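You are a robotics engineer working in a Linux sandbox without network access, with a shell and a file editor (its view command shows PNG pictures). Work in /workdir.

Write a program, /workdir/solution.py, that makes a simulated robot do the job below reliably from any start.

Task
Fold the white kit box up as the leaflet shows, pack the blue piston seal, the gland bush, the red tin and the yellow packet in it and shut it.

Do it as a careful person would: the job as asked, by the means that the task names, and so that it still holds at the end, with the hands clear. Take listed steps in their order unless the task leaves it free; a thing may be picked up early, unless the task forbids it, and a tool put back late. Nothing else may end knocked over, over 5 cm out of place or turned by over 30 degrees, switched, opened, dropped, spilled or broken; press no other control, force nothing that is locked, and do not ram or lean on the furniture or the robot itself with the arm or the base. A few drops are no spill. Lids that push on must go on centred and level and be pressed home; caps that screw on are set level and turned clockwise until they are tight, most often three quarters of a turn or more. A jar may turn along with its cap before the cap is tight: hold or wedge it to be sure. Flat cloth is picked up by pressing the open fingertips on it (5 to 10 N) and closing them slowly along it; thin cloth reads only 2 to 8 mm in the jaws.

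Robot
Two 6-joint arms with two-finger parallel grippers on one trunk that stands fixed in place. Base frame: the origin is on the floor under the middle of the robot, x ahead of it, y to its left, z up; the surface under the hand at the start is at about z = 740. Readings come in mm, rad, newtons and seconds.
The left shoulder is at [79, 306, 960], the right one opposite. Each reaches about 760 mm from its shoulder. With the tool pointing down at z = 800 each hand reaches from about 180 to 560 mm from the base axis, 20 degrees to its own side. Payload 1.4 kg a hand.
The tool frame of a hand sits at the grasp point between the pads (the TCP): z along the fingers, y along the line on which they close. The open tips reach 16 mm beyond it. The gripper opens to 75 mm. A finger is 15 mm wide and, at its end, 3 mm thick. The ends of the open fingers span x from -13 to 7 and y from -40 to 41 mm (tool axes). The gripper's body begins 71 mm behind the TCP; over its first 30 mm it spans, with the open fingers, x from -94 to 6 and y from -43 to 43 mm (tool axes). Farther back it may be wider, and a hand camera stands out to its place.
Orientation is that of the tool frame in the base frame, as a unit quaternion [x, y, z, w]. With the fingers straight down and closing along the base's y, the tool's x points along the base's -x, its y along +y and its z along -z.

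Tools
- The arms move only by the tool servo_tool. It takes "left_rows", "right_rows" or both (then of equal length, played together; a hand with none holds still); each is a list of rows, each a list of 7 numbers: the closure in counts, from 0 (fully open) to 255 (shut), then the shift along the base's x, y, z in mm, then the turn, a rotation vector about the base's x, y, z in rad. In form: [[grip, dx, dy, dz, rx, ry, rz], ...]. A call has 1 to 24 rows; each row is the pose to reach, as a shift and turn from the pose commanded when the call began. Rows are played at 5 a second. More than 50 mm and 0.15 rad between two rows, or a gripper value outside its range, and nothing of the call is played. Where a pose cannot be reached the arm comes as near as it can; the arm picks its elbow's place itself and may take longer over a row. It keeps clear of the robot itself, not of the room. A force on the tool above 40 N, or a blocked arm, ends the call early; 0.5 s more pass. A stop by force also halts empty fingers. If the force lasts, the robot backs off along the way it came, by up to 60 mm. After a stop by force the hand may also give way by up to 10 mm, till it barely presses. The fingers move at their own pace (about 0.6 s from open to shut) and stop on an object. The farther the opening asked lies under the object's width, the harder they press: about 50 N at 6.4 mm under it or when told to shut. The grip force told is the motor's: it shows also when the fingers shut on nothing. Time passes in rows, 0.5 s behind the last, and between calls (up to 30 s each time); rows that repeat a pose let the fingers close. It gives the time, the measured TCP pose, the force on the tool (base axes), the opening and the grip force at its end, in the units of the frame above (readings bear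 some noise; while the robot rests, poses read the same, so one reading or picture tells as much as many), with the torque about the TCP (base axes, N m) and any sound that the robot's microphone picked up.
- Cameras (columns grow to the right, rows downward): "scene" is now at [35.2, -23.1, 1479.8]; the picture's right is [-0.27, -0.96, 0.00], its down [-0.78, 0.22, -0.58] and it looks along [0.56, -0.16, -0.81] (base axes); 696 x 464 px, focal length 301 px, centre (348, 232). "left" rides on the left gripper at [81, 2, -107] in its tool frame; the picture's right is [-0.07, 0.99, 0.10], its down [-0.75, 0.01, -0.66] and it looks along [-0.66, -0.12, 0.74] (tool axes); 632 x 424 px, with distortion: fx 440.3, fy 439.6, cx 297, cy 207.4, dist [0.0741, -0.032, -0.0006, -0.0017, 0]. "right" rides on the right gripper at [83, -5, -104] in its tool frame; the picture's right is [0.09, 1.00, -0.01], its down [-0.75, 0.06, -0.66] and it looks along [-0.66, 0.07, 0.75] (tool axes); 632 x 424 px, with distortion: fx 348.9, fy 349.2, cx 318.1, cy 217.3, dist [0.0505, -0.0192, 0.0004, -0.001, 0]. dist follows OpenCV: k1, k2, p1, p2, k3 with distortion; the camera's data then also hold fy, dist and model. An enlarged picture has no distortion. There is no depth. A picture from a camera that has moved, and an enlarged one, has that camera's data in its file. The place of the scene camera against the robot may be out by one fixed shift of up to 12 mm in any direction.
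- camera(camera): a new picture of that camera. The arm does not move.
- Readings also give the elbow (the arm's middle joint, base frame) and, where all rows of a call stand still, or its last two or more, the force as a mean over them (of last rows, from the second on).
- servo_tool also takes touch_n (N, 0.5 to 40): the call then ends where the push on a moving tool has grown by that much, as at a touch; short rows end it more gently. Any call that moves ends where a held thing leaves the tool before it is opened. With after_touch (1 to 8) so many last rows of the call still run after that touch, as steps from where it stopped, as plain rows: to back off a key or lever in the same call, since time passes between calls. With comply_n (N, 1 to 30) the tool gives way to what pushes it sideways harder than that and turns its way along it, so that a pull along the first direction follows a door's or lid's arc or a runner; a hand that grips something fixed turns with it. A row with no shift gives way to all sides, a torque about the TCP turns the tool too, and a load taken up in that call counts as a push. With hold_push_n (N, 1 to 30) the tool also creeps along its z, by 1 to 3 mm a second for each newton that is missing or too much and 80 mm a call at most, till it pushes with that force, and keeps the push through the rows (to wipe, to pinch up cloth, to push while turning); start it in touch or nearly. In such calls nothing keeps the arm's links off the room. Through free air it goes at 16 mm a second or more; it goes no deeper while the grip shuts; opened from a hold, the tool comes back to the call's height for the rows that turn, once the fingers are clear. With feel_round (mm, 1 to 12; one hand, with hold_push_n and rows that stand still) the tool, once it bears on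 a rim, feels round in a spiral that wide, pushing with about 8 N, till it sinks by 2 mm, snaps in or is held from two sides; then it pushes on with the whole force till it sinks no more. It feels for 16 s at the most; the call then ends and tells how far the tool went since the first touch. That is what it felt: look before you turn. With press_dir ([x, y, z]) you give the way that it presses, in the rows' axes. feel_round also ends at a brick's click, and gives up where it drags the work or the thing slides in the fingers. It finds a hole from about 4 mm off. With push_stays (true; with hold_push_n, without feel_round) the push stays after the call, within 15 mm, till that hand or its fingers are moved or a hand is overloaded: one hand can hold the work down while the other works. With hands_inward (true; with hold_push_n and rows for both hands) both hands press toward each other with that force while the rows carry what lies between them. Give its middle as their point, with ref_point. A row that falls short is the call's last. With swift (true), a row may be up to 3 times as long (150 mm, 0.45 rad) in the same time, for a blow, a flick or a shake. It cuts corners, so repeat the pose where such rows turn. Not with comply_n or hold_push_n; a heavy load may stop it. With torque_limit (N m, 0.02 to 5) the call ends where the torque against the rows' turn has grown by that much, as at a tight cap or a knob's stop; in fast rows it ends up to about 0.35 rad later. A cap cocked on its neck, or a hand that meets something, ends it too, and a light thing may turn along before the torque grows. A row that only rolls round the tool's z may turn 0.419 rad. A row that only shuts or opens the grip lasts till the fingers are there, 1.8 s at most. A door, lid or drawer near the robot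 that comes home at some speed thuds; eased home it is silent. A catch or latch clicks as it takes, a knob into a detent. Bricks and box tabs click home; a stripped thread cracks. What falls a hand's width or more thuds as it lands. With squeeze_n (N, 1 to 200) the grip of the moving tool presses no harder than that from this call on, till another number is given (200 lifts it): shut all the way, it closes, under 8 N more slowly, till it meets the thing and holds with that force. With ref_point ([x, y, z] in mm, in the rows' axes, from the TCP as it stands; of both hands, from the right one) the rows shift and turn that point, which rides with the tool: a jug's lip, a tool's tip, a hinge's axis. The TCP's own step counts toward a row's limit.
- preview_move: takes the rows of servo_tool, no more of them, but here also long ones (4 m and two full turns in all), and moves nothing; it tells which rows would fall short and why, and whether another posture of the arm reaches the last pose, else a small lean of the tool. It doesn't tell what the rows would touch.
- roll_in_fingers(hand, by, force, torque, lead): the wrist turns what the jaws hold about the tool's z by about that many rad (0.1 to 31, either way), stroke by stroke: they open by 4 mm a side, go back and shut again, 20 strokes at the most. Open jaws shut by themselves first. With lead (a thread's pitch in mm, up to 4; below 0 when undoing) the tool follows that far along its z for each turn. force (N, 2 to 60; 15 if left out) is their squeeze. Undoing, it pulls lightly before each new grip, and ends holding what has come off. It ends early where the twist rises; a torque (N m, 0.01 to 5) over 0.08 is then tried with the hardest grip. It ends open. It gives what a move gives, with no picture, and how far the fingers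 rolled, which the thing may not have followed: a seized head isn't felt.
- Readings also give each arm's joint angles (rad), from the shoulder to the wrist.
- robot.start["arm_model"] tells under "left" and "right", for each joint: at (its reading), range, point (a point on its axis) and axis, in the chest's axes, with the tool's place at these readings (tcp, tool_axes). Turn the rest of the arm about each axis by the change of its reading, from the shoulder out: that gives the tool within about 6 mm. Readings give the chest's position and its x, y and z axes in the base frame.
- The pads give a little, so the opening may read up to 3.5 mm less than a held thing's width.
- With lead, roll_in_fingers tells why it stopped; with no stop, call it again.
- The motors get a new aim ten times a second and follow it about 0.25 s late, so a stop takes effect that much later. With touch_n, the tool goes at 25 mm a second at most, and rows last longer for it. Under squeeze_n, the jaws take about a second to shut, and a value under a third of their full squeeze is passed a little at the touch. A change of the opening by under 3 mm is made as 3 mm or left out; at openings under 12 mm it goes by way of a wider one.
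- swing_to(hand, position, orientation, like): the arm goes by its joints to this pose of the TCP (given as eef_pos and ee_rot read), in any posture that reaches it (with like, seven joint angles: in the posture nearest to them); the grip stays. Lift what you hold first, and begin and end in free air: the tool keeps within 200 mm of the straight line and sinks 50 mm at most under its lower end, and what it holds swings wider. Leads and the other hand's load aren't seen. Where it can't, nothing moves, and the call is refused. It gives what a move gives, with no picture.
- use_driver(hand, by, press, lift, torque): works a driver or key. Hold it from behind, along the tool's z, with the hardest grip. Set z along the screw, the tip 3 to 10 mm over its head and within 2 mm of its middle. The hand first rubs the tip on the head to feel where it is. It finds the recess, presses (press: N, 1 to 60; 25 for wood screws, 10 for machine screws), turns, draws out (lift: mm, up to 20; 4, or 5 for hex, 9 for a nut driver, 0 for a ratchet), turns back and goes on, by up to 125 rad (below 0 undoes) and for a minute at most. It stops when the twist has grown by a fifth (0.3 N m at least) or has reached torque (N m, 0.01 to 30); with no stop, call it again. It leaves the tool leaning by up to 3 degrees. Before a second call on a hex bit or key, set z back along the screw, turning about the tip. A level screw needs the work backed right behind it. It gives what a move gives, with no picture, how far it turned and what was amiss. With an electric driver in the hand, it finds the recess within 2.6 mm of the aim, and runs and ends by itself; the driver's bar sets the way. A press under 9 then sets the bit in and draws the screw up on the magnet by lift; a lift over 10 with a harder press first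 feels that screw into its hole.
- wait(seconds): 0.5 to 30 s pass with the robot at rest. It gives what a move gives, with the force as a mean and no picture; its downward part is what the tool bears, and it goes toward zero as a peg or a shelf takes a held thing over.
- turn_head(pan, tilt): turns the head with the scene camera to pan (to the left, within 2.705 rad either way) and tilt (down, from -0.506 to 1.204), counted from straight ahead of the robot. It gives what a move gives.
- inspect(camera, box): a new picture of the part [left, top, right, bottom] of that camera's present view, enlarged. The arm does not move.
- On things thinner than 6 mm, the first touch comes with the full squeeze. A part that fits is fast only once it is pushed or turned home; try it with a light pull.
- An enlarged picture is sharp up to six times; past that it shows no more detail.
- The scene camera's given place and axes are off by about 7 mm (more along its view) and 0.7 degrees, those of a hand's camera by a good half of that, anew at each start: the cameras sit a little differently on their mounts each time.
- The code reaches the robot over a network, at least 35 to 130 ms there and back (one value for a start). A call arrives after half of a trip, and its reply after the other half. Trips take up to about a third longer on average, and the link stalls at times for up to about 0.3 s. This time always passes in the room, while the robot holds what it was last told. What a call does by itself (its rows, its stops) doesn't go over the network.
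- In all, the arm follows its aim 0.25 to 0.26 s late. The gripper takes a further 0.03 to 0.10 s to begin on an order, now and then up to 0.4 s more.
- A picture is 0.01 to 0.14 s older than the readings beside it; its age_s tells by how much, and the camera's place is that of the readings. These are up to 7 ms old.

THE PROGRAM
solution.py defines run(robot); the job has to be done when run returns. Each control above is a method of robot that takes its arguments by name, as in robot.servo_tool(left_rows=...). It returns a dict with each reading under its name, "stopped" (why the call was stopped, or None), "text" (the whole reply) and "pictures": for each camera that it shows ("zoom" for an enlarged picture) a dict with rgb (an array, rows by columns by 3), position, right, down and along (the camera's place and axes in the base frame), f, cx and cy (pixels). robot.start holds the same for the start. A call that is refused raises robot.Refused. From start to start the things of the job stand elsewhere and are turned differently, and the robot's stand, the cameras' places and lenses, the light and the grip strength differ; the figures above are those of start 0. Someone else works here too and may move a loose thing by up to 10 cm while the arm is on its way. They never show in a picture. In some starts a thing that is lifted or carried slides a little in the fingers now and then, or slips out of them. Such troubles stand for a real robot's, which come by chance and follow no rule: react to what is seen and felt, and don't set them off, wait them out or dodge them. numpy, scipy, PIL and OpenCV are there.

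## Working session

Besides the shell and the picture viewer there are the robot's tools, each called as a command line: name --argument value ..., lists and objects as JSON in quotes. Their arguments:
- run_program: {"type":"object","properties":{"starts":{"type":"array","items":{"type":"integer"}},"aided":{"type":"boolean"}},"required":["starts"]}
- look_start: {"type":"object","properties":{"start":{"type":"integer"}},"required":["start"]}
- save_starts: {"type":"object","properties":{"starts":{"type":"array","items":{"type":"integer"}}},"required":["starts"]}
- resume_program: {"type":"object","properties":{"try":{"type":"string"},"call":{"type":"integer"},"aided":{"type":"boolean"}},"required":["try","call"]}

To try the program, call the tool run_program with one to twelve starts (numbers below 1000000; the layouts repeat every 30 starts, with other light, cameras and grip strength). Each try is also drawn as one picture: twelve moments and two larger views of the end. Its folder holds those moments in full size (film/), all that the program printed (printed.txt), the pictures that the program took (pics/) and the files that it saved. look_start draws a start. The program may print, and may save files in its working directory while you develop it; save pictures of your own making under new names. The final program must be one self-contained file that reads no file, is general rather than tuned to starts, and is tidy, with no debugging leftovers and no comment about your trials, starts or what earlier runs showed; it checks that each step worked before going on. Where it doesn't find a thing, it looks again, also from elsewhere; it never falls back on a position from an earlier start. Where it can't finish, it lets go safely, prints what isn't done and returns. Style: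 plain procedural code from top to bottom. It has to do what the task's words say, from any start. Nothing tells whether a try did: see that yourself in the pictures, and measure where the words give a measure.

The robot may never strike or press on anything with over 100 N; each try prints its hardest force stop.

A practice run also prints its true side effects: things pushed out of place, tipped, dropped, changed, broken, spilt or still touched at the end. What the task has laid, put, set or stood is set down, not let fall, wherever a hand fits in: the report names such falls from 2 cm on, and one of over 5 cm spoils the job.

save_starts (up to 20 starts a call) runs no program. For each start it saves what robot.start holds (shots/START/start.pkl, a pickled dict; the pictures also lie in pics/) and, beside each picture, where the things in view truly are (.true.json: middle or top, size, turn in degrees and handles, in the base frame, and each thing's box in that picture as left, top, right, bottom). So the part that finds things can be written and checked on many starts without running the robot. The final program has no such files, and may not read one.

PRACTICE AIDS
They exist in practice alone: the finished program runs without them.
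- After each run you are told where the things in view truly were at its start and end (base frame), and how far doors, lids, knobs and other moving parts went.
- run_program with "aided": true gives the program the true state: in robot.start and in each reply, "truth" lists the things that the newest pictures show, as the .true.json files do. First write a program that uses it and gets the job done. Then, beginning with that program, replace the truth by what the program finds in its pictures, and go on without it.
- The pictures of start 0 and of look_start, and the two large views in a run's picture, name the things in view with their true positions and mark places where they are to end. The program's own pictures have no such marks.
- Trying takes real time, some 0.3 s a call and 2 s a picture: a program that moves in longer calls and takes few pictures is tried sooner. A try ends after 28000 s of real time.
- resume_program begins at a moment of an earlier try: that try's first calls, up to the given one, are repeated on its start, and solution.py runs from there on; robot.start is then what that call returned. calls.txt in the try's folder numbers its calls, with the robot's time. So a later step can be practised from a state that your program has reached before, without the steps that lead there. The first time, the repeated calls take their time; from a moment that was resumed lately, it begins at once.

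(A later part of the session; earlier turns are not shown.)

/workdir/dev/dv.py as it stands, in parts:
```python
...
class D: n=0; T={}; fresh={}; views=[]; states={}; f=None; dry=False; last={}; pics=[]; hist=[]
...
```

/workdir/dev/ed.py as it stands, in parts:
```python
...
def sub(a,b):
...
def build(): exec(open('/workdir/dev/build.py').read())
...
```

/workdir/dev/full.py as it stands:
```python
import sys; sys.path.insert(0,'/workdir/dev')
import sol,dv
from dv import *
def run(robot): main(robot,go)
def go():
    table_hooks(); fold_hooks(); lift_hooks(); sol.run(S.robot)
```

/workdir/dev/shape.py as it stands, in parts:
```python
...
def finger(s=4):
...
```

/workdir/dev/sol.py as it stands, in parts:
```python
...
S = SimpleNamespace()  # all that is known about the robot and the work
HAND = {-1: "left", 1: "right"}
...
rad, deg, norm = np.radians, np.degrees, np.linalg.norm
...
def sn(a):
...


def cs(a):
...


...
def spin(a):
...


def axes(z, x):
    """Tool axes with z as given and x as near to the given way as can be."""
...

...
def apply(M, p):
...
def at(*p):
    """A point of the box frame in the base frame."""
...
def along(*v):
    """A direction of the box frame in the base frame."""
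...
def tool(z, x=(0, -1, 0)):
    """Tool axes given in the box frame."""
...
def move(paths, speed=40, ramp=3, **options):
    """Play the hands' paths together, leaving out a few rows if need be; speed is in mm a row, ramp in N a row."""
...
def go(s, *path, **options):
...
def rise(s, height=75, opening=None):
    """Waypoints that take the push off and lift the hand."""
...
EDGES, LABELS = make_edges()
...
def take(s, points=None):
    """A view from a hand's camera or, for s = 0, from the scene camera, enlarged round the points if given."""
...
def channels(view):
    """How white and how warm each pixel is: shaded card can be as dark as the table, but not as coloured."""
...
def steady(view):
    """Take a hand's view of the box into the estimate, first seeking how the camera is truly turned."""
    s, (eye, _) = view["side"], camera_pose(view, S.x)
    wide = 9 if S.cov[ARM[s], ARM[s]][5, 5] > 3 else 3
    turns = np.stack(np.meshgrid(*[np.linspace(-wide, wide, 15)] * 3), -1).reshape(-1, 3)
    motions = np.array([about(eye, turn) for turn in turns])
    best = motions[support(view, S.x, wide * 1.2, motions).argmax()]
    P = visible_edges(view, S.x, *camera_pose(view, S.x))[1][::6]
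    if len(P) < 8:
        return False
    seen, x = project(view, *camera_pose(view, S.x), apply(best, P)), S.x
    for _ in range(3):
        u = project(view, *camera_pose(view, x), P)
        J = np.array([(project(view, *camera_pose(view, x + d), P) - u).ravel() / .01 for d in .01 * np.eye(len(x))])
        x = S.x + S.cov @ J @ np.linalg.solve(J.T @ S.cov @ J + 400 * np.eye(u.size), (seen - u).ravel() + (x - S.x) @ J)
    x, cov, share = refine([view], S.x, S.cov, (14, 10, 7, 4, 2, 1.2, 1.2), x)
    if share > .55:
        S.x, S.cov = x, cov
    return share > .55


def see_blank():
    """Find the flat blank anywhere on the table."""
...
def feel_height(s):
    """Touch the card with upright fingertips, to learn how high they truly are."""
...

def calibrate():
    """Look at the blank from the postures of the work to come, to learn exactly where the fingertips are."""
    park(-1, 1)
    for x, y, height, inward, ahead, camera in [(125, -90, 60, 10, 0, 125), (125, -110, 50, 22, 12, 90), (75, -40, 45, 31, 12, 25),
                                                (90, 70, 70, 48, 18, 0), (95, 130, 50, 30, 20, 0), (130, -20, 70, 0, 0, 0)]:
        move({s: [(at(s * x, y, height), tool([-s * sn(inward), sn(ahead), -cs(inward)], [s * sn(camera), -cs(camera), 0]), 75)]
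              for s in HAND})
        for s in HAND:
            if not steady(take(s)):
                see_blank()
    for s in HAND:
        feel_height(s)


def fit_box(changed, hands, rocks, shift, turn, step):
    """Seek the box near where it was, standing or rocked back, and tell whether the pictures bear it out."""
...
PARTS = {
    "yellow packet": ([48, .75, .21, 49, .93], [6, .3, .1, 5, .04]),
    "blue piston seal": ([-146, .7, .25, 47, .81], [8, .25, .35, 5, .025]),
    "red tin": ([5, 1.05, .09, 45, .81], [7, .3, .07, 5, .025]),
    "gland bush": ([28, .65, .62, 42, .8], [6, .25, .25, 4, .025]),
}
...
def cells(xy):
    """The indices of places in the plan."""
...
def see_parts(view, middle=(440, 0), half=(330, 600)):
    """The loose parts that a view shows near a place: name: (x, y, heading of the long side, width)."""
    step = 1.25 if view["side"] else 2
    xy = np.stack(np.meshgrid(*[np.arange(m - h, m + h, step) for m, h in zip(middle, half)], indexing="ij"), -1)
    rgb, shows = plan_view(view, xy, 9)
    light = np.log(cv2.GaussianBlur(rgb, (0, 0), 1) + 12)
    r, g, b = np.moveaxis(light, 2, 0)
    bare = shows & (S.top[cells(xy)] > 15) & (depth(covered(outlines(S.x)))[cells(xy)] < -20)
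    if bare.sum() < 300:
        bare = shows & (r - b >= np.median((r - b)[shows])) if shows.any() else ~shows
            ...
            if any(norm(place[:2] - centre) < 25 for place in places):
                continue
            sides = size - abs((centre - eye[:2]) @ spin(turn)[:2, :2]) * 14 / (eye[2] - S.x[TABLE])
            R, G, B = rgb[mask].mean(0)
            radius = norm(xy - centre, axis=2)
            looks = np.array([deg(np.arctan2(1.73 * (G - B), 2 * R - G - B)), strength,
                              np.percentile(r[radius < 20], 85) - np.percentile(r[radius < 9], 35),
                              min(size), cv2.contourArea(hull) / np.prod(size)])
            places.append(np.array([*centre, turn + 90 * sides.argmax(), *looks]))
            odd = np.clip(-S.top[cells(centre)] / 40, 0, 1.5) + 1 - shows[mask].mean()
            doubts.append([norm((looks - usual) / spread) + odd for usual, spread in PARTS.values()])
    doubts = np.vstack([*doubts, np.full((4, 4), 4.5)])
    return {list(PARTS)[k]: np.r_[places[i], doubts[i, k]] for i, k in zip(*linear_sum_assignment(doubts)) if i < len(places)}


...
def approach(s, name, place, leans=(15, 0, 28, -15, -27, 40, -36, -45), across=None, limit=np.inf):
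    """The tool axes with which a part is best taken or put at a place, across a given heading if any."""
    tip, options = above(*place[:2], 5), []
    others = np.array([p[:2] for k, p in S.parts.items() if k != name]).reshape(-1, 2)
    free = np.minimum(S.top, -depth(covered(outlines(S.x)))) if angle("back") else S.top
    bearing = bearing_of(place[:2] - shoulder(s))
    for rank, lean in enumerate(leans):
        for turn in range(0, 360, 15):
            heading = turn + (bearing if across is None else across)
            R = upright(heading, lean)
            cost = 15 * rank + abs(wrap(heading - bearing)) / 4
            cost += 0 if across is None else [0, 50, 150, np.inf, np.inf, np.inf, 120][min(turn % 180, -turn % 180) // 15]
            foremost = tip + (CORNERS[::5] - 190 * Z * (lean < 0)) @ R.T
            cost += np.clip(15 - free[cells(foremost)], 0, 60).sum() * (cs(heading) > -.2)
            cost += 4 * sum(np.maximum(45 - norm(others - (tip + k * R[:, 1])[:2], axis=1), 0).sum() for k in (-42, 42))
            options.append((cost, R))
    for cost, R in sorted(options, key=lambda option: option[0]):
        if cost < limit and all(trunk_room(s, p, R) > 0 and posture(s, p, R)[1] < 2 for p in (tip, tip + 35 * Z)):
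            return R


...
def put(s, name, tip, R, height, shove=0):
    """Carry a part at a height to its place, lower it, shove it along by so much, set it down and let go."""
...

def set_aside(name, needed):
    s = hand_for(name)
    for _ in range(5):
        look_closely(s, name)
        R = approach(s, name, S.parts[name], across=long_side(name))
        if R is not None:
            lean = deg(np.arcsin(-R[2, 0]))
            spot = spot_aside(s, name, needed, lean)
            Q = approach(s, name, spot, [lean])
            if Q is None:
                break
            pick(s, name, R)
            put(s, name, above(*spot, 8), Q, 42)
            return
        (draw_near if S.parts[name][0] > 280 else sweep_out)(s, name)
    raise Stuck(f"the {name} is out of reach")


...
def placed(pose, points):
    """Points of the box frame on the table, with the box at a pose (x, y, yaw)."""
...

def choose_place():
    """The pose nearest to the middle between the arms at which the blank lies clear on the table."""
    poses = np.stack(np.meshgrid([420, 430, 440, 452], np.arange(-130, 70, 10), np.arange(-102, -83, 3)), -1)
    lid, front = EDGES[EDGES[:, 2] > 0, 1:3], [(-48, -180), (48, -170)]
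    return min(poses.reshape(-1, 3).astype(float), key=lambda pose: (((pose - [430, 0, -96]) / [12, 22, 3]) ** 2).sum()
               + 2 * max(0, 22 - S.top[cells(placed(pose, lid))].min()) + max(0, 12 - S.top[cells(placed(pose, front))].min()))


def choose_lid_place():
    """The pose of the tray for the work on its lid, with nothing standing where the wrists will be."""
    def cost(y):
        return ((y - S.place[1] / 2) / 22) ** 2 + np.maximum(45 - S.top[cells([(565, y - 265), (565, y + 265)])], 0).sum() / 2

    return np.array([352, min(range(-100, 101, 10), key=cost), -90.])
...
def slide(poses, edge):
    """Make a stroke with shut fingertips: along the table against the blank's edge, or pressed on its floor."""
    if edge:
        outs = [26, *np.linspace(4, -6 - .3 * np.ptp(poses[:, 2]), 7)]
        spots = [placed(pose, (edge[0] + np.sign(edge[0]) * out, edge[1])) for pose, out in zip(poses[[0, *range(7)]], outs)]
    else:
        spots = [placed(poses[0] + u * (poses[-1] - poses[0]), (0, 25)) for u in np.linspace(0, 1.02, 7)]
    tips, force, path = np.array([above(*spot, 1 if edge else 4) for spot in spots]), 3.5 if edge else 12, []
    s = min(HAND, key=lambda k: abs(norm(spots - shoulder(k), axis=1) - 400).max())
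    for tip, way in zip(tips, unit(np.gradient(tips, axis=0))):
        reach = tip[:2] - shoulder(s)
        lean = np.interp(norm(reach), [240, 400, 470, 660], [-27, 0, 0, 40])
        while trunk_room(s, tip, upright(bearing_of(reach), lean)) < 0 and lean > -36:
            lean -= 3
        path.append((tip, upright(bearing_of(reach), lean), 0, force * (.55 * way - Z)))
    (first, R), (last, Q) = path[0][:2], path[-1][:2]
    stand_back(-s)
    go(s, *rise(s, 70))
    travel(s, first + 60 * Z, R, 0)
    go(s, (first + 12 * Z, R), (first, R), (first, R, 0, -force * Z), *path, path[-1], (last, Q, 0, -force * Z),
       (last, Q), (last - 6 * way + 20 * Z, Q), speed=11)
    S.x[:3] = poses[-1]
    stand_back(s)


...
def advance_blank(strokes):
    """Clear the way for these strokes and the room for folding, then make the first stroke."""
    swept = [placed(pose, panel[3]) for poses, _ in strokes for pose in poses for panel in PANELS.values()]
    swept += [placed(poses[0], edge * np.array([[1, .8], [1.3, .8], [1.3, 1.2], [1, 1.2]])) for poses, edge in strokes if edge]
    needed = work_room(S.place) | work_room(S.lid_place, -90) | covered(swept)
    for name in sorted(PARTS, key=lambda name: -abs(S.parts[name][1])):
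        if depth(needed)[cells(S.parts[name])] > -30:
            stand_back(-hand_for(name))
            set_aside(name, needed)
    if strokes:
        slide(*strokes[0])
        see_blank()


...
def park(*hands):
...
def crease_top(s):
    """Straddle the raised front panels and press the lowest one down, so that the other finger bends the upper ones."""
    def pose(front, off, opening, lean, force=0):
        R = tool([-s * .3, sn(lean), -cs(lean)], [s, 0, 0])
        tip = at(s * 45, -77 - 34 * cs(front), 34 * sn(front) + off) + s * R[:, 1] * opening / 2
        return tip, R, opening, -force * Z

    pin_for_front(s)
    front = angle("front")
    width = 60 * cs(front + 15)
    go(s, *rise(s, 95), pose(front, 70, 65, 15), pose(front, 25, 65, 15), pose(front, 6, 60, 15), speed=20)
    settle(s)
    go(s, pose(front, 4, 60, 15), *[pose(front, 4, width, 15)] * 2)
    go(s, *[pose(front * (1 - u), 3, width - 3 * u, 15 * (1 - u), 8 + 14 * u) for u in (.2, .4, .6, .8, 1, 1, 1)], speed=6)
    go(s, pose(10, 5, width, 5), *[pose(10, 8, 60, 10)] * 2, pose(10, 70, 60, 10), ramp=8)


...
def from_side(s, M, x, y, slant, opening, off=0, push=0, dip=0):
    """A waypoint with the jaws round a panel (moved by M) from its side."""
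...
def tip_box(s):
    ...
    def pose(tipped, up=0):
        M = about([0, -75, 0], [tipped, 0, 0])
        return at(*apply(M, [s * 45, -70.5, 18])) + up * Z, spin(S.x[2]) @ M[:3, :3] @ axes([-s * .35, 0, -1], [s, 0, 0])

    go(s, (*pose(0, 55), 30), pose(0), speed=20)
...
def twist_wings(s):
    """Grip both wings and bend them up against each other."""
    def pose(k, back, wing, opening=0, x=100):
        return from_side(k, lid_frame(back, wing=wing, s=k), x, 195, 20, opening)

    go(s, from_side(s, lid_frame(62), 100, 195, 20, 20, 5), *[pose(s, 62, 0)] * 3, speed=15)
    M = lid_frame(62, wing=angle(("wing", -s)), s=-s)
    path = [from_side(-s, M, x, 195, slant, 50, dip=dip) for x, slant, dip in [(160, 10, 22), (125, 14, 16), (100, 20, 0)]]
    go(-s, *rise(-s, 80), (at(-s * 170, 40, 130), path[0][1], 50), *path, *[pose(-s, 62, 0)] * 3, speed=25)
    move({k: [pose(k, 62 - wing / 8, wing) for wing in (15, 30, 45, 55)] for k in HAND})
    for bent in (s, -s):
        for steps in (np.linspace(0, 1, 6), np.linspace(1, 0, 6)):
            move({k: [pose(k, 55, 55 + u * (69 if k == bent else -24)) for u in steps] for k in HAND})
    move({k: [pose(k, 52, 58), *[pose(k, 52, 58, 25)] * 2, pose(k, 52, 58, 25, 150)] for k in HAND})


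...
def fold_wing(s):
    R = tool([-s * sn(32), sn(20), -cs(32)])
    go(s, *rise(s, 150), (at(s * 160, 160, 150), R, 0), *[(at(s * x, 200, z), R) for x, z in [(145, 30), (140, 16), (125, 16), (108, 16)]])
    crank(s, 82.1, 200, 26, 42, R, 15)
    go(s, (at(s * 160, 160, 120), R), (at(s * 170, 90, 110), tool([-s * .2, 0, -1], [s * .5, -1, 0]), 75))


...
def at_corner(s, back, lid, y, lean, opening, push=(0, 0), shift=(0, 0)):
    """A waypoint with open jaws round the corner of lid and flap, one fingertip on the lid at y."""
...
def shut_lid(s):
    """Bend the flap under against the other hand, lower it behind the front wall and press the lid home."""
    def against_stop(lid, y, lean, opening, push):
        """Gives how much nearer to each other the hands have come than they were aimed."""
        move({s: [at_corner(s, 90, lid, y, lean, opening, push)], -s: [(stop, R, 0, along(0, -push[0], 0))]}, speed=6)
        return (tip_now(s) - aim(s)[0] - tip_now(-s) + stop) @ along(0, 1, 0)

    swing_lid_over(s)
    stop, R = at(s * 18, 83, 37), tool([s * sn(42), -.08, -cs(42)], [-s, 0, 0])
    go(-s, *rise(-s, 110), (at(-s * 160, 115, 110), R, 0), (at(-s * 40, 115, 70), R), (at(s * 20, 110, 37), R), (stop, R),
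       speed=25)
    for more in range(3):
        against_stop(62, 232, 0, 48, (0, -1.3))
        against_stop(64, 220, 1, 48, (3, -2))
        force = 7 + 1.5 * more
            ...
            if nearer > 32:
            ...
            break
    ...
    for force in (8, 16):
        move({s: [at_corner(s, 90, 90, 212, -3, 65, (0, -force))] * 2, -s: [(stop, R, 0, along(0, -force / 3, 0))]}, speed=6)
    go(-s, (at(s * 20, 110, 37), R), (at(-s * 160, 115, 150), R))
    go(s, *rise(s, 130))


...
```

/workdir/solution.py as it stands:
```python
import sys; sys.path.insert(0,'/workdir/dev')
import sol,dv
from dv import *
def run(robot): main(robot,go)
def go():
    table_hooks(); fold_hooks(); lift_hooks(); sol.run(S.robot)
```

```bash
cd /workdir
cat dev/parts/p2.py; cat dev/build.py; python3 - <<'E'
import ast,re
s=open('/workdir/dev/sol.py').read()
t=ast.parse(s)
names=[n.name for n in t.body if isinstance(n,ast.FunctionDef)]+[x.id for n in t.body if isinstance(n,ast.Assign) for y in n.targets for x in ast.walk(y) if isinstance(x,ast.Name)]+[a.asname or a.name for n in t.body if isinstance(n,(ast.Import,ast.ImportFrom)) for a in n.names]
print([n for n in names if len(re.findall(r'\b%s\b'%n,s))<2])
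print([(i+1,len(l)) for i,l in enumerate(s.split('\n')) if len(l)>120])
E
```

```text
# ---------------------------------------------------------------- seeing the box


def make_edges():
    """Points along all panel borders: panel, x, y, direction (2), and the crease's index in S.x (0: a cut edge)."""
    rows, labels = [], np.full((480, 280), -1, np.int16)
    for i, (name, (_, _, _, outline)) in enumerate(PANELS.items()):
        corners = np.array(outline, float)
        cv2.fillPoly(labels, [np.round(corners + [140, 180]).astype(np.int32)], i)
        for a, b in zip(corners, np.roll(corners, -1, 0)):
            crease = 0
            for other, (parent, point, axis, _) in PANELS.items():
                if parent and name in (other, parent) and abs((np.array([a, b]) - point) @ axis[::-1]).max() < .1:
                    crease = FOLD[other]
            n = int(norm(b - a) / 4)
            rows += [(i, *(a + (b - a) * (k + .5) / n), *unit(b - a), crease) for k in range(n)]
    return np.array(rows), labels


EDGES, LABELS = make_edges()


def edge_points(x, eye):
    """Where the borders of the faces turned to the eye lie, their directions, and the way out of each face."""
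    F = panel_frames(x)[EDGES[:, 0].astype(int)]
    P = np.einsum("nij,nj->ni", F[:, :3, :2], EDGES[:, 1:3]) + CARD * F[:, :3, 2] + F[:, :3, 3]
    D = np.einsum("nij,nj->ni", F[:, :3, :2], EDGES[:, 3:5])
    out = np.cross(D, F[:, :3, 2])
    face = np.sign(((eye - P) * F[:, :3, 2]).sum(1))[:, None]
    fold = np.clip(x[EDGES[:, 5].astype(int)] * (EDGES[:, 5] > 0) / 90, 0, 1)[:, None]
    return P + CARD * (face * F[:, :3, 2] - np.where(face > 0, 1, -.3) * fold * out), D, out


def arm_balls(s, own_camera=False):
    """Balls (x, y, z, radius) that cover an arm."""
    tip, R, joints = true_pose(s, read_joints(s))
    balls = [(-44, 0, -120, 62), (-44, 0, -170, 50), (-44, 0, -215, 52), (-44, 0, -255, 62)]
    if not own_camera:
        balls += [(95, 0, -143, 34), (55, 0, -146, 18), (25, 0, -146, 18)]
    for x, y, z, r in [(0, 2, -4, 9), (-4, 3, -15, 13), (-12, 4, -30, 21), (-8, 8, -50, 20), (-38, 8, -52, 24),
                       (-12, 12, -76, 26), (-62, 12, -80, 32)]:
        balls += [(x, k * (y + gap(s) / 2), z, r) for k in (-1, 1)]
    balls = np.array(balls, float)
    balls[:, :3] = tip + balls[:, :3] @ R.T
    links = np.vstack([np.linspace(joints[1], joints[2], 8), np.linspace(joints[2], joints[3], 8)])
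    wrist = balls[1, :3] - 60 * unit(np.cross(forward(s, read_joints(s))[3][3], R[:, 2]))
    return np.vstack([balls, np.c_[links, [66] * 16], [*wrist, 48]])


def hidden(view, eye, P):
    """Which points an arm or the trunk hides from the eye."""
    rays, centres = unit(P - eye), view["balls"][:, :3] - eye
    depth = rays @ centres.T
    near = (centres ** 2).sum(1) - depth ** 2 < view["balls"][:, 3] ** 2
    behind = (near & (depth > 0) & (depth < norm(P - eye, axis=1)[:, None])).any(1)
    return behind | (view["side"] == 0) & (eye[0] + rays[:, 0] / rays[:, 2] * (880 - eye[2]) < 165)


def picture_axes(picture):
    return Rotation.from_matrix(np.c_[picture["right"], picture["down"], picture["along"]]).as_matrix()


def camera_pose(view, x, wobble=None):
    """The true place and axes of the camera that took a view; its wobble is what is off in this view alone."""
    s, wobble = view["side"], view.get("wobble", np.zeros(6)) if wobble is None else wobble
    if s:
        (tip, R, _), c = true_pose(s, view["q"], x), x[ARM[s]]
        eye, R = tip + R @ (S.mount[s][0] - TIP + c[11:14]), R @ rot(rad(c[14:17])) @ S.mount[s][1]
    else:
        eye, R = view["position"] + x[SCENE][:3], rot(rad(x[SCENE][3:])) @ view["axes"]
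    return eye + wobble[:3], rot(rad(wobble[3:])) @ R


def project(view, eye, R, P):
    """The pixels of points; what lies behind or far beside the camera lands outside the picture."""
    D = (P - eye) @ R
    depth = np.maximum(D[..., 2], 1)
    x, y = D[..., 0] / depth, D[..., 1] / depth
    if "dist" in view:
        k1, k2, p1, p2 = view["dist"][:4]
        r = np.minimum(x * x + y * y, 2)
        k = 1 + k1 * r + k2 * r * r
        x, y = x * k + 2 * p1 * x * y + p2 * (r + 2 * x * x), y * k + p1 * (r + 2 * y * y) + 2 * p2 * x * y
    return np.stack([view["cx"] + view["f"] * x, view["cy"] + view.get("fy", view["f"]) * y], -1)


def in_picture(view, u, margin=5):
    return ((u > margin) & (u < np.array(view["rgb"].shape[1::-1]) - 1 - margin)).all(-1)


def take(s, points=None):
    """A view from a hand's camera or, for s = 0, from the scene camera, enlarged round the points if given."""
    name = HAND.get(s, "scene")
    if points is None:
        view = dict(call("camera", camera=name)["pictures"][name])
    else:
        u = project(S.overview, *camera_pose(S.overview, S.x), points)
        size = np.array(S.overview["rgb"].shape[1::-1])
        half = size * np.clip(((np.ptp(u, axis=0) + 16) / size).max(), 1 / 6, .9) / 2
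        middle = np.clip((u.min(0) + u.max(0)) / 2, half, size - half)
        view = dict(call("inspect", camera=name, box=np.r_[middle - half, middle + half].tolist())["pictures"]["zoom"])
    view.update(side=s, axes=picture_axes(view), balls=np.vstack([arm_balls(k, k == s) for k in HAND]))
    if s:
        R = view["axes"] @ S.mount[s][1].T
        view["q"] = inverse(s, view["position"] - R @ S.mount[s][0], R, read_joints(s))[0]
        view["load"] = norm(S.arm[s]["push"])
    return view


def channels(view):
    """How white and how warm each pixel is: shaded card can be as dark as the table, but not as coloured."""
    if "channels" not in view:
        rgb = cv2.GaussianBlur(view["rgb"].astype(np.float32), (0, 0), .9)
        view["channels"] = np.dstack([np.log(.7 * rgb.min(2) + .3 * rgb.mean(2) + 25),
                                      1.5 * np.log((rgb[..., 0] + 25) / (rgb[..., 2] + 25))])
    return view["channels"]


def edge_maps(view, slack):
    """How clearly an edge passes within slack pixels of each pixel (0 to 1), for sixteen directions of its normal.

    The first set of maps, for creases, takes any edge; the second favours those that are whiter on the inside.
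    """
    def clearness(g):
        g = np.maximum(g, 0)
        g = cv2.dilate(cv2.blur(g / (g + .008), (3, 3)), np.ones((2 * (slack // 2) + 1,) * 2))
        return cv2.GaussianBlur(g, (0, 0), slack / 2)

    slack = max(1, int(round(slack)))
    if ("maps", slack) not in view:
        smooth = cv2.GaussianBlur(channels(view), (0, 0), 1)
        gx, gy = cv2.Sobel(smooth, -1, 1, 0) / 8, cv2.Sobel(smooth, -1, 0, 1) / 8
        grain = 1.5 * np.median(np.hypot(gx, gy)[::4, ::4], (0, 1))
        maps = view["maps", slack] = np.zeros((2, 16, *gx.shape[:2]), np.float32)
        for i, a in enumerate(np.arange(8, dtype=np.float32) * 22.5):
            across = gx * cs(a) + gy * sn(a)
            g = abs(across) - 1.2 * abs(gy * cs(a) - gx * sn(a)) - grain
            g, falling = np.maximum(g[..., 0], g[..., 1]), across[..., 0] < .7 * across[..., 1]
            maps[:, i::8] = clearness(g)
            maps[1, i::8] = (maps[1, i::8] + [clearness(g * falling), clearness(g * ~falling)]) / 2
    return view["maps", slack]


def visible_edges(view, x, eye, R):
    """The edge points that the view should show: indices, points, image normals, and whether the cut face shows."""
    P, D, out = edge_points(x, eye)
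    u = project(view, eye, R, P)
    crease = EDGES[:, 5].astype(int)
    k = np.flatnonzero(in_picture(view, u) & ((P - eye) @ R[:, 2] > 40) & ((crease == 0) | (x[crease] > 25)))
    k = k[~hidden(view, eye, P[k])]
    for i, M in enumerate(np.linalg.inv(panel_frames(x))):
        a, b = apply(M, eye) - CARD * Z, apply(M, P[k]) - CARD * Z
        hit = a[:2] + (b[:, :2] - a[:2]) * (a[2] / (a[2] - b[:, 2] + 1e-9))[:, None]
        col, row = np.clip(hit + [140.5, 180.5], 0, [279, 479]).astype(int).T
        k = k[(LABELS[row, col] != i) | (b[:, 2] * np.sign(a[2]) > -.5)]
    t = unit(project(view, eye, R, P[k] + D[k]) - u[k])
    n = np.c_[t[:, 1], -t[:, 0]]
    n *= np.where(((project(view, eye, R, P[k] + out[k]) - u[k]) * n).sum(1) < 0, -1, 1)[:, None]
    return k, P[k], n, (crease[k] == 0) & ((unit(eye - P[k]) * out[k]).sum(1) > .15)


def pixels_per_mm(view):
    return view["f"] / norm(view["position"] - at(0, 30, 20))


def support(view, x, slack, motions=None, panels=None):
    """How well a view's edges bear out the state x (slack in mm), for each rigid motion of the box."""
    eye, R = camera_pose(view, x)
    k, P, n, _ = visible_edges(view, x, eye, R)
    cut = 1 * (EDGES[k, 5] == 0)
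    weight = .5 + .5 * cut
    if panels is not None:
        keep = np.isin(EDGES[k, 0], panels)
        crowding = np.exp((unit(P[keep] - eye) @ unit(P - eye).T - 1) * ((P - eye) ** 2).sum(1) / 2.5 ** 2).sum(1)
        P, n, cut, weight = P[keep], n[keep], cut[keep], 1 / crowding
    maps = edge_maps(view, slack * pixels_per_mm(view))
    way = np.round(np.arctan2(n[:, 1], n[:, 0]) / np.pi * 8).astype(int) % 16
    P = P[None] if motions is None else P @ motions[:, :3, :3].transpose(0, 2, 1) + motions[:, None, :3, 3]
    u = project(view, eye, R, P)
    inside = in_picture(view, u, 1)
    u = np.where(inside[..., None], u + .5, 0).astype(int)
    return ((maps[cut, way, u[..., 1], u[..., 0]] - .25) * inside) @ weight


def measure_edges(view, x, eye, R, reach):
    """Find the picture's edge near each visible edge point: indices, pixels, normals, found."""
    k, P, n, cut = visible_edges(view, x, eye, R)
    u, steps = project(view, eye, R, P), np.arange(-reach - 1.5, reach + 1.6, .5)
    U = u[:, None, None] + steps[:, None, None] * n[:, None, None] \
        + np.array([-3, -1, 1, 3])[:, None] * (n @ [[0, 1], [-1, 0]])[:, None, None]
    white, warm = (map_coordinates(channels(view)[..., i], [U[..., 1], U[..., 0]], order=1, mode="nearest") for i in (0, 1))
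    v = np.exp(white).mean(2)
    drop = (v[:, :-2] - v[:, 2:]) / v.max(1, keepdims=True, initial=1)
    flat = (P[:, 2] < x[TABLE] + 4) & (EDGES[k, 5] == 0)
    warming = (warm[:, 2:] - warm[:, :-2]).mean(2) * .7 * ~flat[:, None]
    drop = np.where((cut | flat)[:, None], drop + warming, np.hypot(drop, warming))
    rows = np.arange(len(k))
    j = (drop * (1 - .5 * (steps[1:-1] / (reach + 1)) ** 2))[:, 1:-1].argmax(1) + 1
    a, b, c = drop[rows, j - 1], drop[rows, j], drop[rows, j + 1]
    offset = steps[j + 1] + .5 * np.clip(.5 * (a - c) / (a - 2 * b + c - 1e-9), -1, 1)
    return k, u + offset[:, None] * n, n, (b > .012) & (b >= a) & (b >= c)


def refine(views, x, cov, reaches=(4, 3, 2, 1.2, 1.2), start=None, play=.5):
    """Fit the state to the views' edges (reaches in mm). Gives the state, its covariance and the share that fits."""
    n, prior = len(x), np.r_[x, np.zeros(6 * len(views))]
    wobble = [(play + .15 * v["load"] if v["side"] else .05) * np.array([1, 1, 1, .3, .3, .3]) for v in views]
    P = np.diag(np.r_[np.zeros(n), np.concatenate(wobble) ** 2])
    P[:n, :n] = cov
    y = np.concatenate([x if start is None else start] + [v.get("wobble", np.zeros(6)) for v in views])
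    loose = [i for i in range(SCENE.start) if cov[i, i] > 0]
    for reach in reaches:
        H, g, shown, fitting = np.zeros_like(P), np.zeros(len(y)), np.zeros(len(NAMES)), np.zeros(len(NAMES))
        for i, view in enumerate(views):
            own = slice(n + 6 * i, n + 6 * i + 6)
            view["wobble"] = y[own]
            eye, R = camera_pose(view, y)
            pixels = max(2, reach * pixels_per_mm(view))
            k, seen, normal, found = measure_edges(view, y, eye, R, pixels)
            points = edge_points(y, eye)[0][k]
            miss = ((seen - project(view, eye, R, points)) * normal).sum(1)
            J = np.zeros((len(k), len(y)))
            for j in loose + list(np.r_[ARM.get(view["side"], SCENE), own]):
                z = y + .01 * (np.arange(len(y)) == j)
                if j in loose:
                    u = project(view, eye, R, edge_points(z, eye)[0][k])
                else:
                    u = project(view, *camera_pose(view, z, z[own]), points)
                J[:, j] = (miss - ((seen - u) * normal).sum(1)) / .01
            weight = found * (abs(J).max(1, initial=0) < 200) * np.where(EDGES[k, 5] > 0, .1, .5) \
                / (1 + (miss / (.3 * pixels)) ** 2)
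            H += J.T @ (J * weight[:, None])
            g += J.T @ (weight * (miss + J @ (y - prior)))
            panel, cut = EDGES[k, 0].astype(int), EDGES[k, 5] == 0
            shown += np.bincount(panel, cut, len(NAMES))
            fitting += np.bincount(panel, cut & found & (abs(miss) < .7 * pixels), len(NAMES))
        after = np.linalg.solve(np.eye(len(y)) + P @ H, P)
        y = prior + after @ g
    return y[:n], (after + after.T)[:n, :n] / 2, fitting.sum() / (shown.sum() + 10)


def loosen(spreads):
    """The covariance with the given entries of the state set free again."""
    cov = S.cov.copy()
    for i, spread in spreads.items():
        cov[i], cov[:, i] = 0, 0
        cov[i, i] = spread ** 2
    return cov


def seek_pose(views, x, shift, turn, step):
    """The state with the box moved to where the views show it, at most shift mm and turn degrees away."""
    shifts = np.arange(-shift, shift + .1, step)
    shifts = np.stack(np.meshgrid(shifts, shifts), -1).reshape(-1, 2)
    motions = np.tile(np.eye(4), (len(shifts), 1, 1))
    motions[:, :2, 3] = shifts
    best = -np.inf, x
    for a in np.arange(-turn, turn + .1, step / 2):
        y = x.copy()
        y[2] += a
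        score = sum(support(view, y, step, motions) for view in views)
        y[:2] += shifts[score.argmax()]
        best = max(best, (score.max(), y), key=lambda b: b[0])
    return best[1]


def seek_angle(views, x, name, low, high):
    """The state with one fold at the angle that the views show. A box on its lid rocks with its back wall."""
    family = [name]
    for other, panel in PANELS.items():
        family += [other] * (panel[0] in family)
    tried = np.tile(x, (int((high - low) / (1 if name in ("back", "lid") else 2.5)) + 1, 1))
    tried[:, FOLD[name]] = np.linspace(low, high, len(tried))
    if name == "back" and x[ROCK]:
        tried[:, ROCK], family = tried[:, FOLD[name]], NAMES
    scores = [sum(support(view, y, 2, panels=[NAMES.index(k) for k in family])[0] for view in views) for y in tried]
    return tried[np.argmax(scores - .3 * np.linspace(-1, 1, len(tried)) ** 2)]


GRID = 4  # mm a pixel in the plan of the table
PLAN = np.stack(np.meshgrid(np.arange(100, 900, GRID), np.arange(-680, 680, GRID), indexing="ij"), -1)


def plan_view(view, xy, height):
    """The view's colours at the given places on a level plane, and where it shows that plane."""
    eye, R = camera_pose(view, S.x)
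    P = np.concatenate([xy, np.full(xy.shape[:2] + (1,), S.x[TABLE] + height)], -1)
    u = project(view, eye, R, P).astype(np.float32)
    shows = in_picture(view, u, 1) & ((P - eye) @ R[:, 2] > 30)
    shows[shows] = ~hidden(view, eye, P[shows])
    return cv2.remap(view["rgb"].astype(np.float32), u[..., 0], u[..., 1], cv2.INTER_LINEAR), shows


def find_blank(view):
    """The state with the flat blank where its outline shows best, anywhere on the table."""
    rgb, shows = plan_view(view, PLAN, 2)
    white = cv2.GaussianBlur(np.log(rgb.min(2) + 25), (0, 0), 1.6)
    g = np.stack(np.gradient(white), -1)
    g = (g / (norm(g, axis=2, keepdims=True) + .01) * shows[..., None]).astype(np.float32)
    g, cut = np.pad(g, ((40, 40), (0, 0), (0, 0))), EDGES[EDGES[:, 5] == 0]
    best = -np.inf, None
    for yaw in range(-180, 180, 3):
        R, pattern = spin(yaw)[:2, :2], np.zeros((129, 129, 2), np.float32)
        pattern[tuple(np.round((cut[:, 1:3] - [0, 60]) @ R.T / GRID + 64).astype(int).T)] = \
            (cut[:, [4, 3]] * [-1, 1]) @ R.T
        score = cv2.matchTemplate(g, pattern, cv2.TM_CCORR)
        i, j = np.unravel_index(score.argmax(), score.shape)
        best = max(best, (score.max(), [*(PLAN[i + 24, j + 64] - R @ [0, 60]), yaw]), key=lambda b: b[0])
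    return np.r_[best[1], S.x[3:]]

import glob
open('/workdir/dev/sol.py','w').write(''.join(open(f).read() for f in sorted(glob.glob('/workdir/dev/parts/p*.py'))).rstrip()+'\n')
['run']
[(574, 124), (734, 121), (794, 131), (795, 124), (796, 128), (943, 126), (1027, 122), (1173, 127), (1179, 126), (1217, 125), (1245, 127), (1397, 123), (1487, 121), (1523, 123), (1565, 139), (1654, 122), (1672, 125)]
```

```bash
cd /workdir/dev && python3 - <<'E'
from ed import *
sub('''    white, warm = (map_coordinates(channels(view)[..., i], [U[..., 1], U[..., 0]], order=1, mode="nearest") for i in (0, 1))
''','''    white, warm = (map_coordinates(channels(view)[..., i], [U[..., 1], U[..., 0]], order=1, mode="nearest")
                   for i in (0, 1))
''')
sub('''        x = S.x + S.cov @ J @ np.linalg.solve(J.T @ S.cov @ J + 400 * np.eye(u.size), (seen - u).ravel() + (x - S.x) @ J)
''','''        miss = (seen - u).ravel() + (x - S.x) @ J
        x = S.x + S.cov @ J @ np.linalg.solve(J.T @ S.cov @ J + 400 * np.eye(u.size), miss)
''')
put('''
def calibrate():
    """Look at the blank from the postures of the work to come, to learn exactly where the fingertips are."""
    park(-1, 1)
    for x, y, height, inward, ahead, camera in [
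            (125, -90, 60, 10, 0, 125), (125, -110, 50, 22, 12, 90), (75, -40, 45, 31, 12, 25),
            (90, 70, 70, 48, 18, 0), (95, 130, 50, 30, 20, 0), (130, -20, 70, 0, 0, 0)]:
        R = {s: tool([-s * sn(inward), sn(ahead), -cs(inward)], [s * sn(camera), -cs(camera), 0]) for s in HAND}
        move({s: [(at(s * x, y, height), R[s], 75)] for s in HAND})
        for s in HAND:
            if not steady(take(s)):
                see_blank()
    for s in HAND:
        feel_height(s)
''')
sub('''name: (x, y, heading of the long side, width).''','''name: (x, y, heading of the long side).''')
sub('''turn + 90 * sides.argmax(), *looks]))''','''turn + 90 * sides.argmax()]))''')
sub('''    return {list(PARTS)[k]: np.r_[places[i], doubts[i, k]] for i, k in zip(*linear_sum_assignment(doubts)) if i < len(places)}''',
'''    return {list(PARTS)[k]: places[i] for i, k in zip(*linear_sum_assignment(doubts)) if i < len(places)}''')
sub('''            cost += 0 if across is None else [0, 50, 150, np.inf, np.inf, np.inf, 120][min(turn % 180, -turn % 180) // 15]
''','''            if across is not None:
                cost += {0: 0, 15: 50, 30: 150, 90: 120}.get(min(turn % 180, -turn % 180), np.inf)
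''')
sub('''            cost += 4 * sum(np.maximum(45 - norm(others - (tip + k * R[:, 1])[:2], axis=1), 0).sum() for k in (-42, 42))
''','''            for finger in (tip - 42 * R[:, 1], tip + 42 * R[:, 1]):
                cost += 4 * np.maximum(45 - norm(others - finger[:2], axis=1), 0).sum()
''')
put('''
def choose_place():
    """The pose nearest to the middle between the arms at which the blank lies clear on the table."""
    def cost(pose):
        lid, front = (S.top[cells(placed(pose, points))].min()
                      for points in (EDGES[EDGES[:, 2] > 0, 1:3], [(-48, -180), (48, -170)]))
        return (((pose - [430, 0, -96]) / [12, 22, 3]) ** 2).sum() + 2 * max(0, 22 - lid) + max(0, 12 - front)

    poses = np.stack(np.meshgrid([420, 430, 440, 452], np.arange(-130, 70, 10), np.arange(-102, -83, 3)), -1)
    return min(poses.reshape(-1, 3).astype(float), key=cost)
''')
sub('''        return ((y - S.place[1] / 2) / 22) ** 2 + np.maximum(45 - S.top[cells([(565, y - 265), (565, y + 265)])], 0).sum() / 2
''','''        room = S.top[cells([(565, y - 265), (565, y + 265)])]
        return ((y - S.place[1] / 2) / 22) ** 2 + np.maximum(45 - room, 0).sum() / 2
''')
sub('''        spots = [placed(pose, (edge[0] + np.sign(edge[0]) * out, edge[1])) for pose, out in zip(poses[[0, *range(7)]], outs)]
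''','''        spots = [placed(pose, (edge[0] + np.sign(edge[0]) * out, edge[1]))
                 for pose, out in zip(poses[[0, *range(7)]], outs)]
''')
sub('''    swept += [placed(poses[0], edge * np.array([[1, .8], [1.3, .8], [1.3, 1.2], [1, 1.2]])) for poses, edge in strokes if edge]
''','''    finger_room = np.array([[1, .8], [1.3, .8], [1.3, 1.2], [1, 1.2]])
    swept += [placed(poses[0], edge * finger_room) for poses, edge in strokes if edge]
''')
sub('''    go(s, *[pose(front * (1 - u), 3, width - 3 * u, 15 * (1 - u), 8 + 14 * u) for u in (.2, .4, .6, .8, 1, 1, 1)], speed=6)
''','''    go(s, *[pose(front * (1 - u), 3, width - 3 * u, 15 * (1 - u), 8 + 14 * u) for u in (.2, .4, .6, .8, 1, 1, 1)],
       speed=6)
''')
sub('''        return at(*apply(M, [s * 45, -70.5, 18])) + up * Z, spin(S.x[2]) @ M[:3, :3] @ axes([-s * .35, 0, -1], [s, 0, 0])
''','''        R = spin(S.x[2]) @ M[:3, :3] @ axes([-s * .35, 0, -1], [s, 0, 0])
        return at(*apply(M, [s * 45, -70.5, 18])) + up * Z, R
''')
sub('''    path = [from_side(-s, M, x, 195, slant, 50, dip=dip) for x, slant, dip in [(160, 10, 22), (125, 14, 16), (100, 20, 0)]]
''','''    path = [from_side(-s, M, x, 195, slant, 50, dip=dip)
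            for x, slant, dip in [(160, 10, 22), (125, 14, 16), (100, 20, 0)]]
''')
sub('''    go(s, *rise(s, 150), (at(s * 160, 160, 150), R, 0), *[(at(s * x, 200, z), R) for x, z in [(145, 30), (140, 16), (125, 16), (108, 16)]])
''','''    go(s, *rise(s, 150), (at(s * 160, 160, 150), R, 0),
       *[(at(s * x, 200, z), R) for x, z in [(145, 30), (140, 16), (125, 16), (108, 16)]])
''')
sub('''    go(-s, *rise(-s, 110), (at(-s * 160, 115, 110), R, 0), (at(-s * 40, 115, 70), R), (at(s * 20, 110, 37), R), (stop, R),
       speed=25)
''','''    go(-s, *rise(-s, 110), (at(-s * 160, 115, 110), R, 0), (at(-s * 40, 115, 70), R), (at(s * 20, 110, 37), R),
       (stop, R), speed=25)
''')
sub('''        move({s: [at_corner(s, 90, 90, 212, -3, 65, (0, -force))] * 2, -s: [(stop, R, 0, along(0, -force / 3, 0))]}, speed=6)
''','''        move({s: [at_corner(s, 90, 90, 212, -3, 65, (0, -force))] * 2, -s: [(stop, R, 0, along(0, -force / 3, 0))]},
             speed=6)
''')
sub('''    depth = rays @ centres.T
    near = (centres ** 2).sum(1) - depth ** 2 < view["balls"][:, 3] ** 2
    behind = (near & (depth > 0) & (depth < norm(P - eye, axis=1)[:, None])).any(1)
''','''    far = rays @ centres.T
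    meets = (centres ** 2).sum(1) - far ** 2 < view["balls"][:, 3] ** 2
    behind = (meets & (far > 0) & (far < norm(P - eye, axis=1)[:, None])).any(1)
''')
sub('''    depth = np.maximum(D[..., 2], 1)
    x, y = D[..., 0] / depth, D[..., 1] / depth
''','''    x, y = (D[..., i] / np.maximum(D[..., 2], 1) for i in (0, 1))
''')
sub('''def set_aside(name, needed):
''','''def set_aside(name, needed):
    """Move a part to a bare spot, first drawing it out to where the jaws can take it."""
''')
open('build.py','w').write('''import glob
open('/workdir/dev/sol.py','w').write('\\n\\n\\n'.join(open(f).read().strip('\\n') for f in sorted(glob.glob('/workdir/dev/parts/p*.py')))+'\\n')
''')
build()
s=open('/workdir/dev/sol.py').read(); print([(i+1,len(l)) for i,l in enumerate(s.split('\n')) if len(l)>120])
E
cd .. && python3 -c "
import sys; sys.path.insert(0,'dev'); import sol" && python3 -m pyflakes dev/sol.py 2>&1 | head; cp dev/sol.py solution.py
```

```text
[]
python3.13: No module named pyflakes
```

run_program --starts '[60,66]'

```text
start 60: the program ran to its end; ended at 1046 s after 1057 calls; force stops 0; side effects: none; picture: runs/095_start60/film.png
truly, at the start (base frame, mm): white kit box middle [483.0, -205.0, 741.0], turned 46.0 degrees; blue piston seal middle [273.0, -408.0, 748.0], turned 144.0 degrees; white kit box inside top [481.0, -204.0, 743.0], turned 46.0 degrees; gland bush middle [595.0, 189.0, 749.0], turned 157.0 degrees; red tin middle [376.0, 134.0, 749.0], turned -165.0 degrees; yellow packet middle [263.0, -309.0, 750.0], turned -35.0 degrees; white kit box lid flap middle [286.0, -13.0, 741.0], turned to 0.0 degrees (shut 90.0, open 0.0); white kit box lid middle [348.0, -73.0, 741.0], turned to 0.0 degrees (shut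 90.0, open 0.0); white kit box left lid wing middle [277.0, -142.0, 741.0], turned to 0.0 degrees (shut 90.0, open 0.0); white kit box right lid wing middle [415.0, -1.0, 741.0], turned to 0.0 degrees (shut 90.0, open 0.0); white kit box left side middle [406.0, -283.0, 741.0], turned to 0.0 degrees (shut 90.0, open 0.0); white kit box left back ear middle [338.0, -216.0, 741.0], turned to 0.0 degrees (shut 90.0, open 0.0); white kit box left front ear middle [478.0, -352.0, 741.0], turned to -0.0 degrees (shut 90.0, open 0.0); white kit box back wall middle [413.0, -137.0, 741.0], turned to -0.0 degrees (shut 90.0, open 0.0); white kit box right back ear middle [490.0, -60.0, 741.0], turned to 0.0 degrees (shut 90.0, open 0.0); white kit box front wall middle [552.0, -272.0, 741.0], turned to -0.0 degrees (shut 90.0, open 0.0)
truly, at the end (base frame, mm): white kit box middle [340.0, -47.0, 741.0], turned -94.0 degrees; white kit box inside top [342.0, -48.0, 743.0], turned -94.0 degrees
truly, parts that move: white kit box lid flap turns from 90 (shut) to 0 (open) degrees: 0 at the start, -1.3 to 122.2 on the way, 84.3 at the end; white kit box lid turns from 90 (shut) to 0 (open) degrees: 0 at the start, -0.9 to 95.4 on the way, 95.3 at the end; white kit box left lid wing turns from 90 (shut) to 0 (open) degrees: 0 at the start, 0 to 172 on the way, 93.8 at the end; white kit box right lid wing turns from 90 (shut) to 0 (open) degrees: 0 at the start, 0 to 172 on the way, 92.9 at the end; white kit box left side turns from 90 (shut) to 0 (open) degrees: 0 at the start, 0 to 160.9 on the way, 90.7 at the end; white kit box left back ear turns from 90 (shut) to 0 (open) degrees: 0 at the start, -78.2 to 172 on the way, 89.4 at the end; white kit box left front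 ear turns from 90 (shut) to 0 (open) degrees: -0 at the start, -78.3 to 172 on the way, 89.6 at the end; white kit box back wall turns from 90 (shut) to 0 (open) degrees: -0 at the start, -1.1 to 90.5 on the way, 89.5 at the end
The box is folded, packed and shut.

start 66: the program ran to its end; ended at 932 s after 995 calls; force stops 0; side effects: none; picture: runs/095_start66/film.png
truly, at the start (base frame, mm): white kit box middle [310.0, 225.0, 746.0], turned -68.0 degrees; white kit box inside top [312.0, 225.0, 747.0], turned -68.0 degrees; gland bush middle [292.0, 428.0, 753.0], turned -78.0 degrees; red tin middle [342.0, -154.0, 753.0], turned 55.0 degrees; yellow packet middle [426.0, -30.0, 753.0], turned 45.0 degrees; white kit box right front ear middle [258.0, 87.0, 746.0], turned to -0.0 degrees (shut 90.0, open 0.0); white kit box left back ear middle [359.0, 361.0, 746.0], turned to 0.0 degrees (shut 90.0, open 0.0); white kit box left side middle [270.0, 326.0, 746.0], turned to 0.0 degrees (shut 90.0, open 0.0); white kit box right side middle [350.0, 123.0, 746.0], turned to 0.0 degrees (shut 90.0, open 0.0); white kit box left lid wing middle [451.0, 387.0, 746.0], turned to 0.0 degrees (shut 90.0, open 0.0); white kit box left front ear middle [178.0, 290.0, 746.0], turned to -0.0 degrees (shut 90.0, open 0.0); white kit box front wall middle [220.0, 189.0, 746.0], turned to -0.0 degrees (shut 90.0, open 0.0); white kit box wall top middle [196.0, 180.0, 746.0], turned to -0.0 degrees (shut 90.0, open 0.0); white kit box inner wall middle [172.0, 170.0, 746.0], turned to 0.0 degrees (shut 90.0, open 0.0); white kit box back wall middle [400.0, 260.0, 746.0], turned to -0.0 degrees (shut 90.0, open 0.0); leaflet middle [375.0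, 656.0, 877.0], turned -55.0 degrees
truly, at the end (base frame, mm): white kit box middle [337.0, -4.0, 746.0], turned -87.0 degrees; white kit box inside top [339.0, -4.0, 747.0], turned -87.0 degrees; leaflet middle [382.0, 656.0, 877.0], turned -54.0 degrees
truly, parts that move: white kit box right front ear turns from 90 (shut) to 0 (open) degrees: -0 at the start, -78.9 to 172 on the way, 89.6 at the end; white kit box left back ear turns from 90 (shut) to 0 (open) degrees: 0 at the start, -78.9 to 172 on the way, 89.4 at the end; white kit box left side turns from 90 (shut) to 0 (open) degrees: 0 at the start, 0 to 161.1 on the way, 90.5 at the end; white kit box right side turns from 90 (shut) to 0 (open) degrees: 0 at the start, 0 to 161.1 on the way, 90 at the end; white kit box left lid wing turns from 90 (shut) to 0 (open) degrees: 0 at the start, 0 to 172 on the way, 94 at the end; white kit box left front ear turns from 90 (shut) to 0 (open) degrees: -0 at the start, -78.9 to 172 on the way, 89.6 at the end; white kit box front wall turns from 90 (shut) to 0 (open) degrees: -0 at the start, -0 to 90.6 on the way, 89.4 at the end; white kit box wall top turns from 90 (shut) to 0 (open) degrees: -0 at the start, -0 to 97.7 on the way, 90.9 at the end
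The box is folded, packed and shut.
```

```bash
cd /workdir && tail -n 5 runs/095_start*/printed.txt | cut -c1-200; ls runs/095_start60; sed -n '1,3p' runs/095_start60/calls.txt | cut -c1-200
```

```text
==> runs/095_start60/printed.txt <==
The box is folded, packed and shut.

==> runs/095_start66/printed.txt <==
The box is folded, packed and shut.
calls.txt
film
film.png
pics
printed.txt
solution.py
1 0.1 s preview_move
2 4.0 s servo_tool
3 5.2 s turn_head
```

View /workdir/runs/095_start66/film.png

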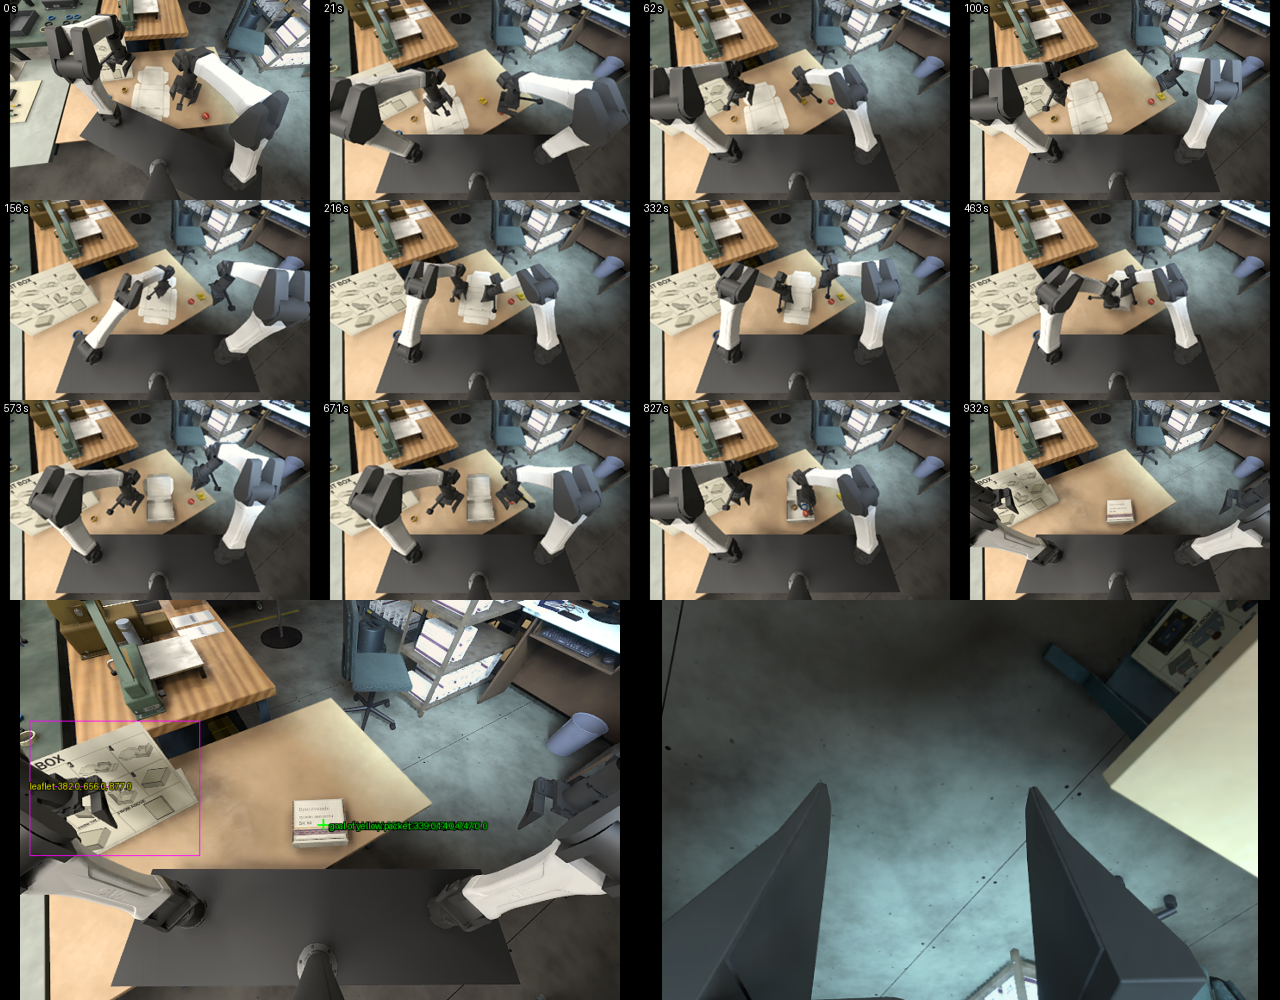

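```bash
cd /workdir && cp dev/sol.py dev/good_095.py; ls runs/095_start66/film
```

```text
00_0s.png
01_21s.png
02_62s.png
03_100s.png
04_156s.png
05_216s.png
06_332s.png
07_463s.png
08_573s.png
09_671s.png
10_827s.png
11_932s.png
```

```bash
cd /workdir && cp dev/full.py solution.py
```

```text
(no output)
```

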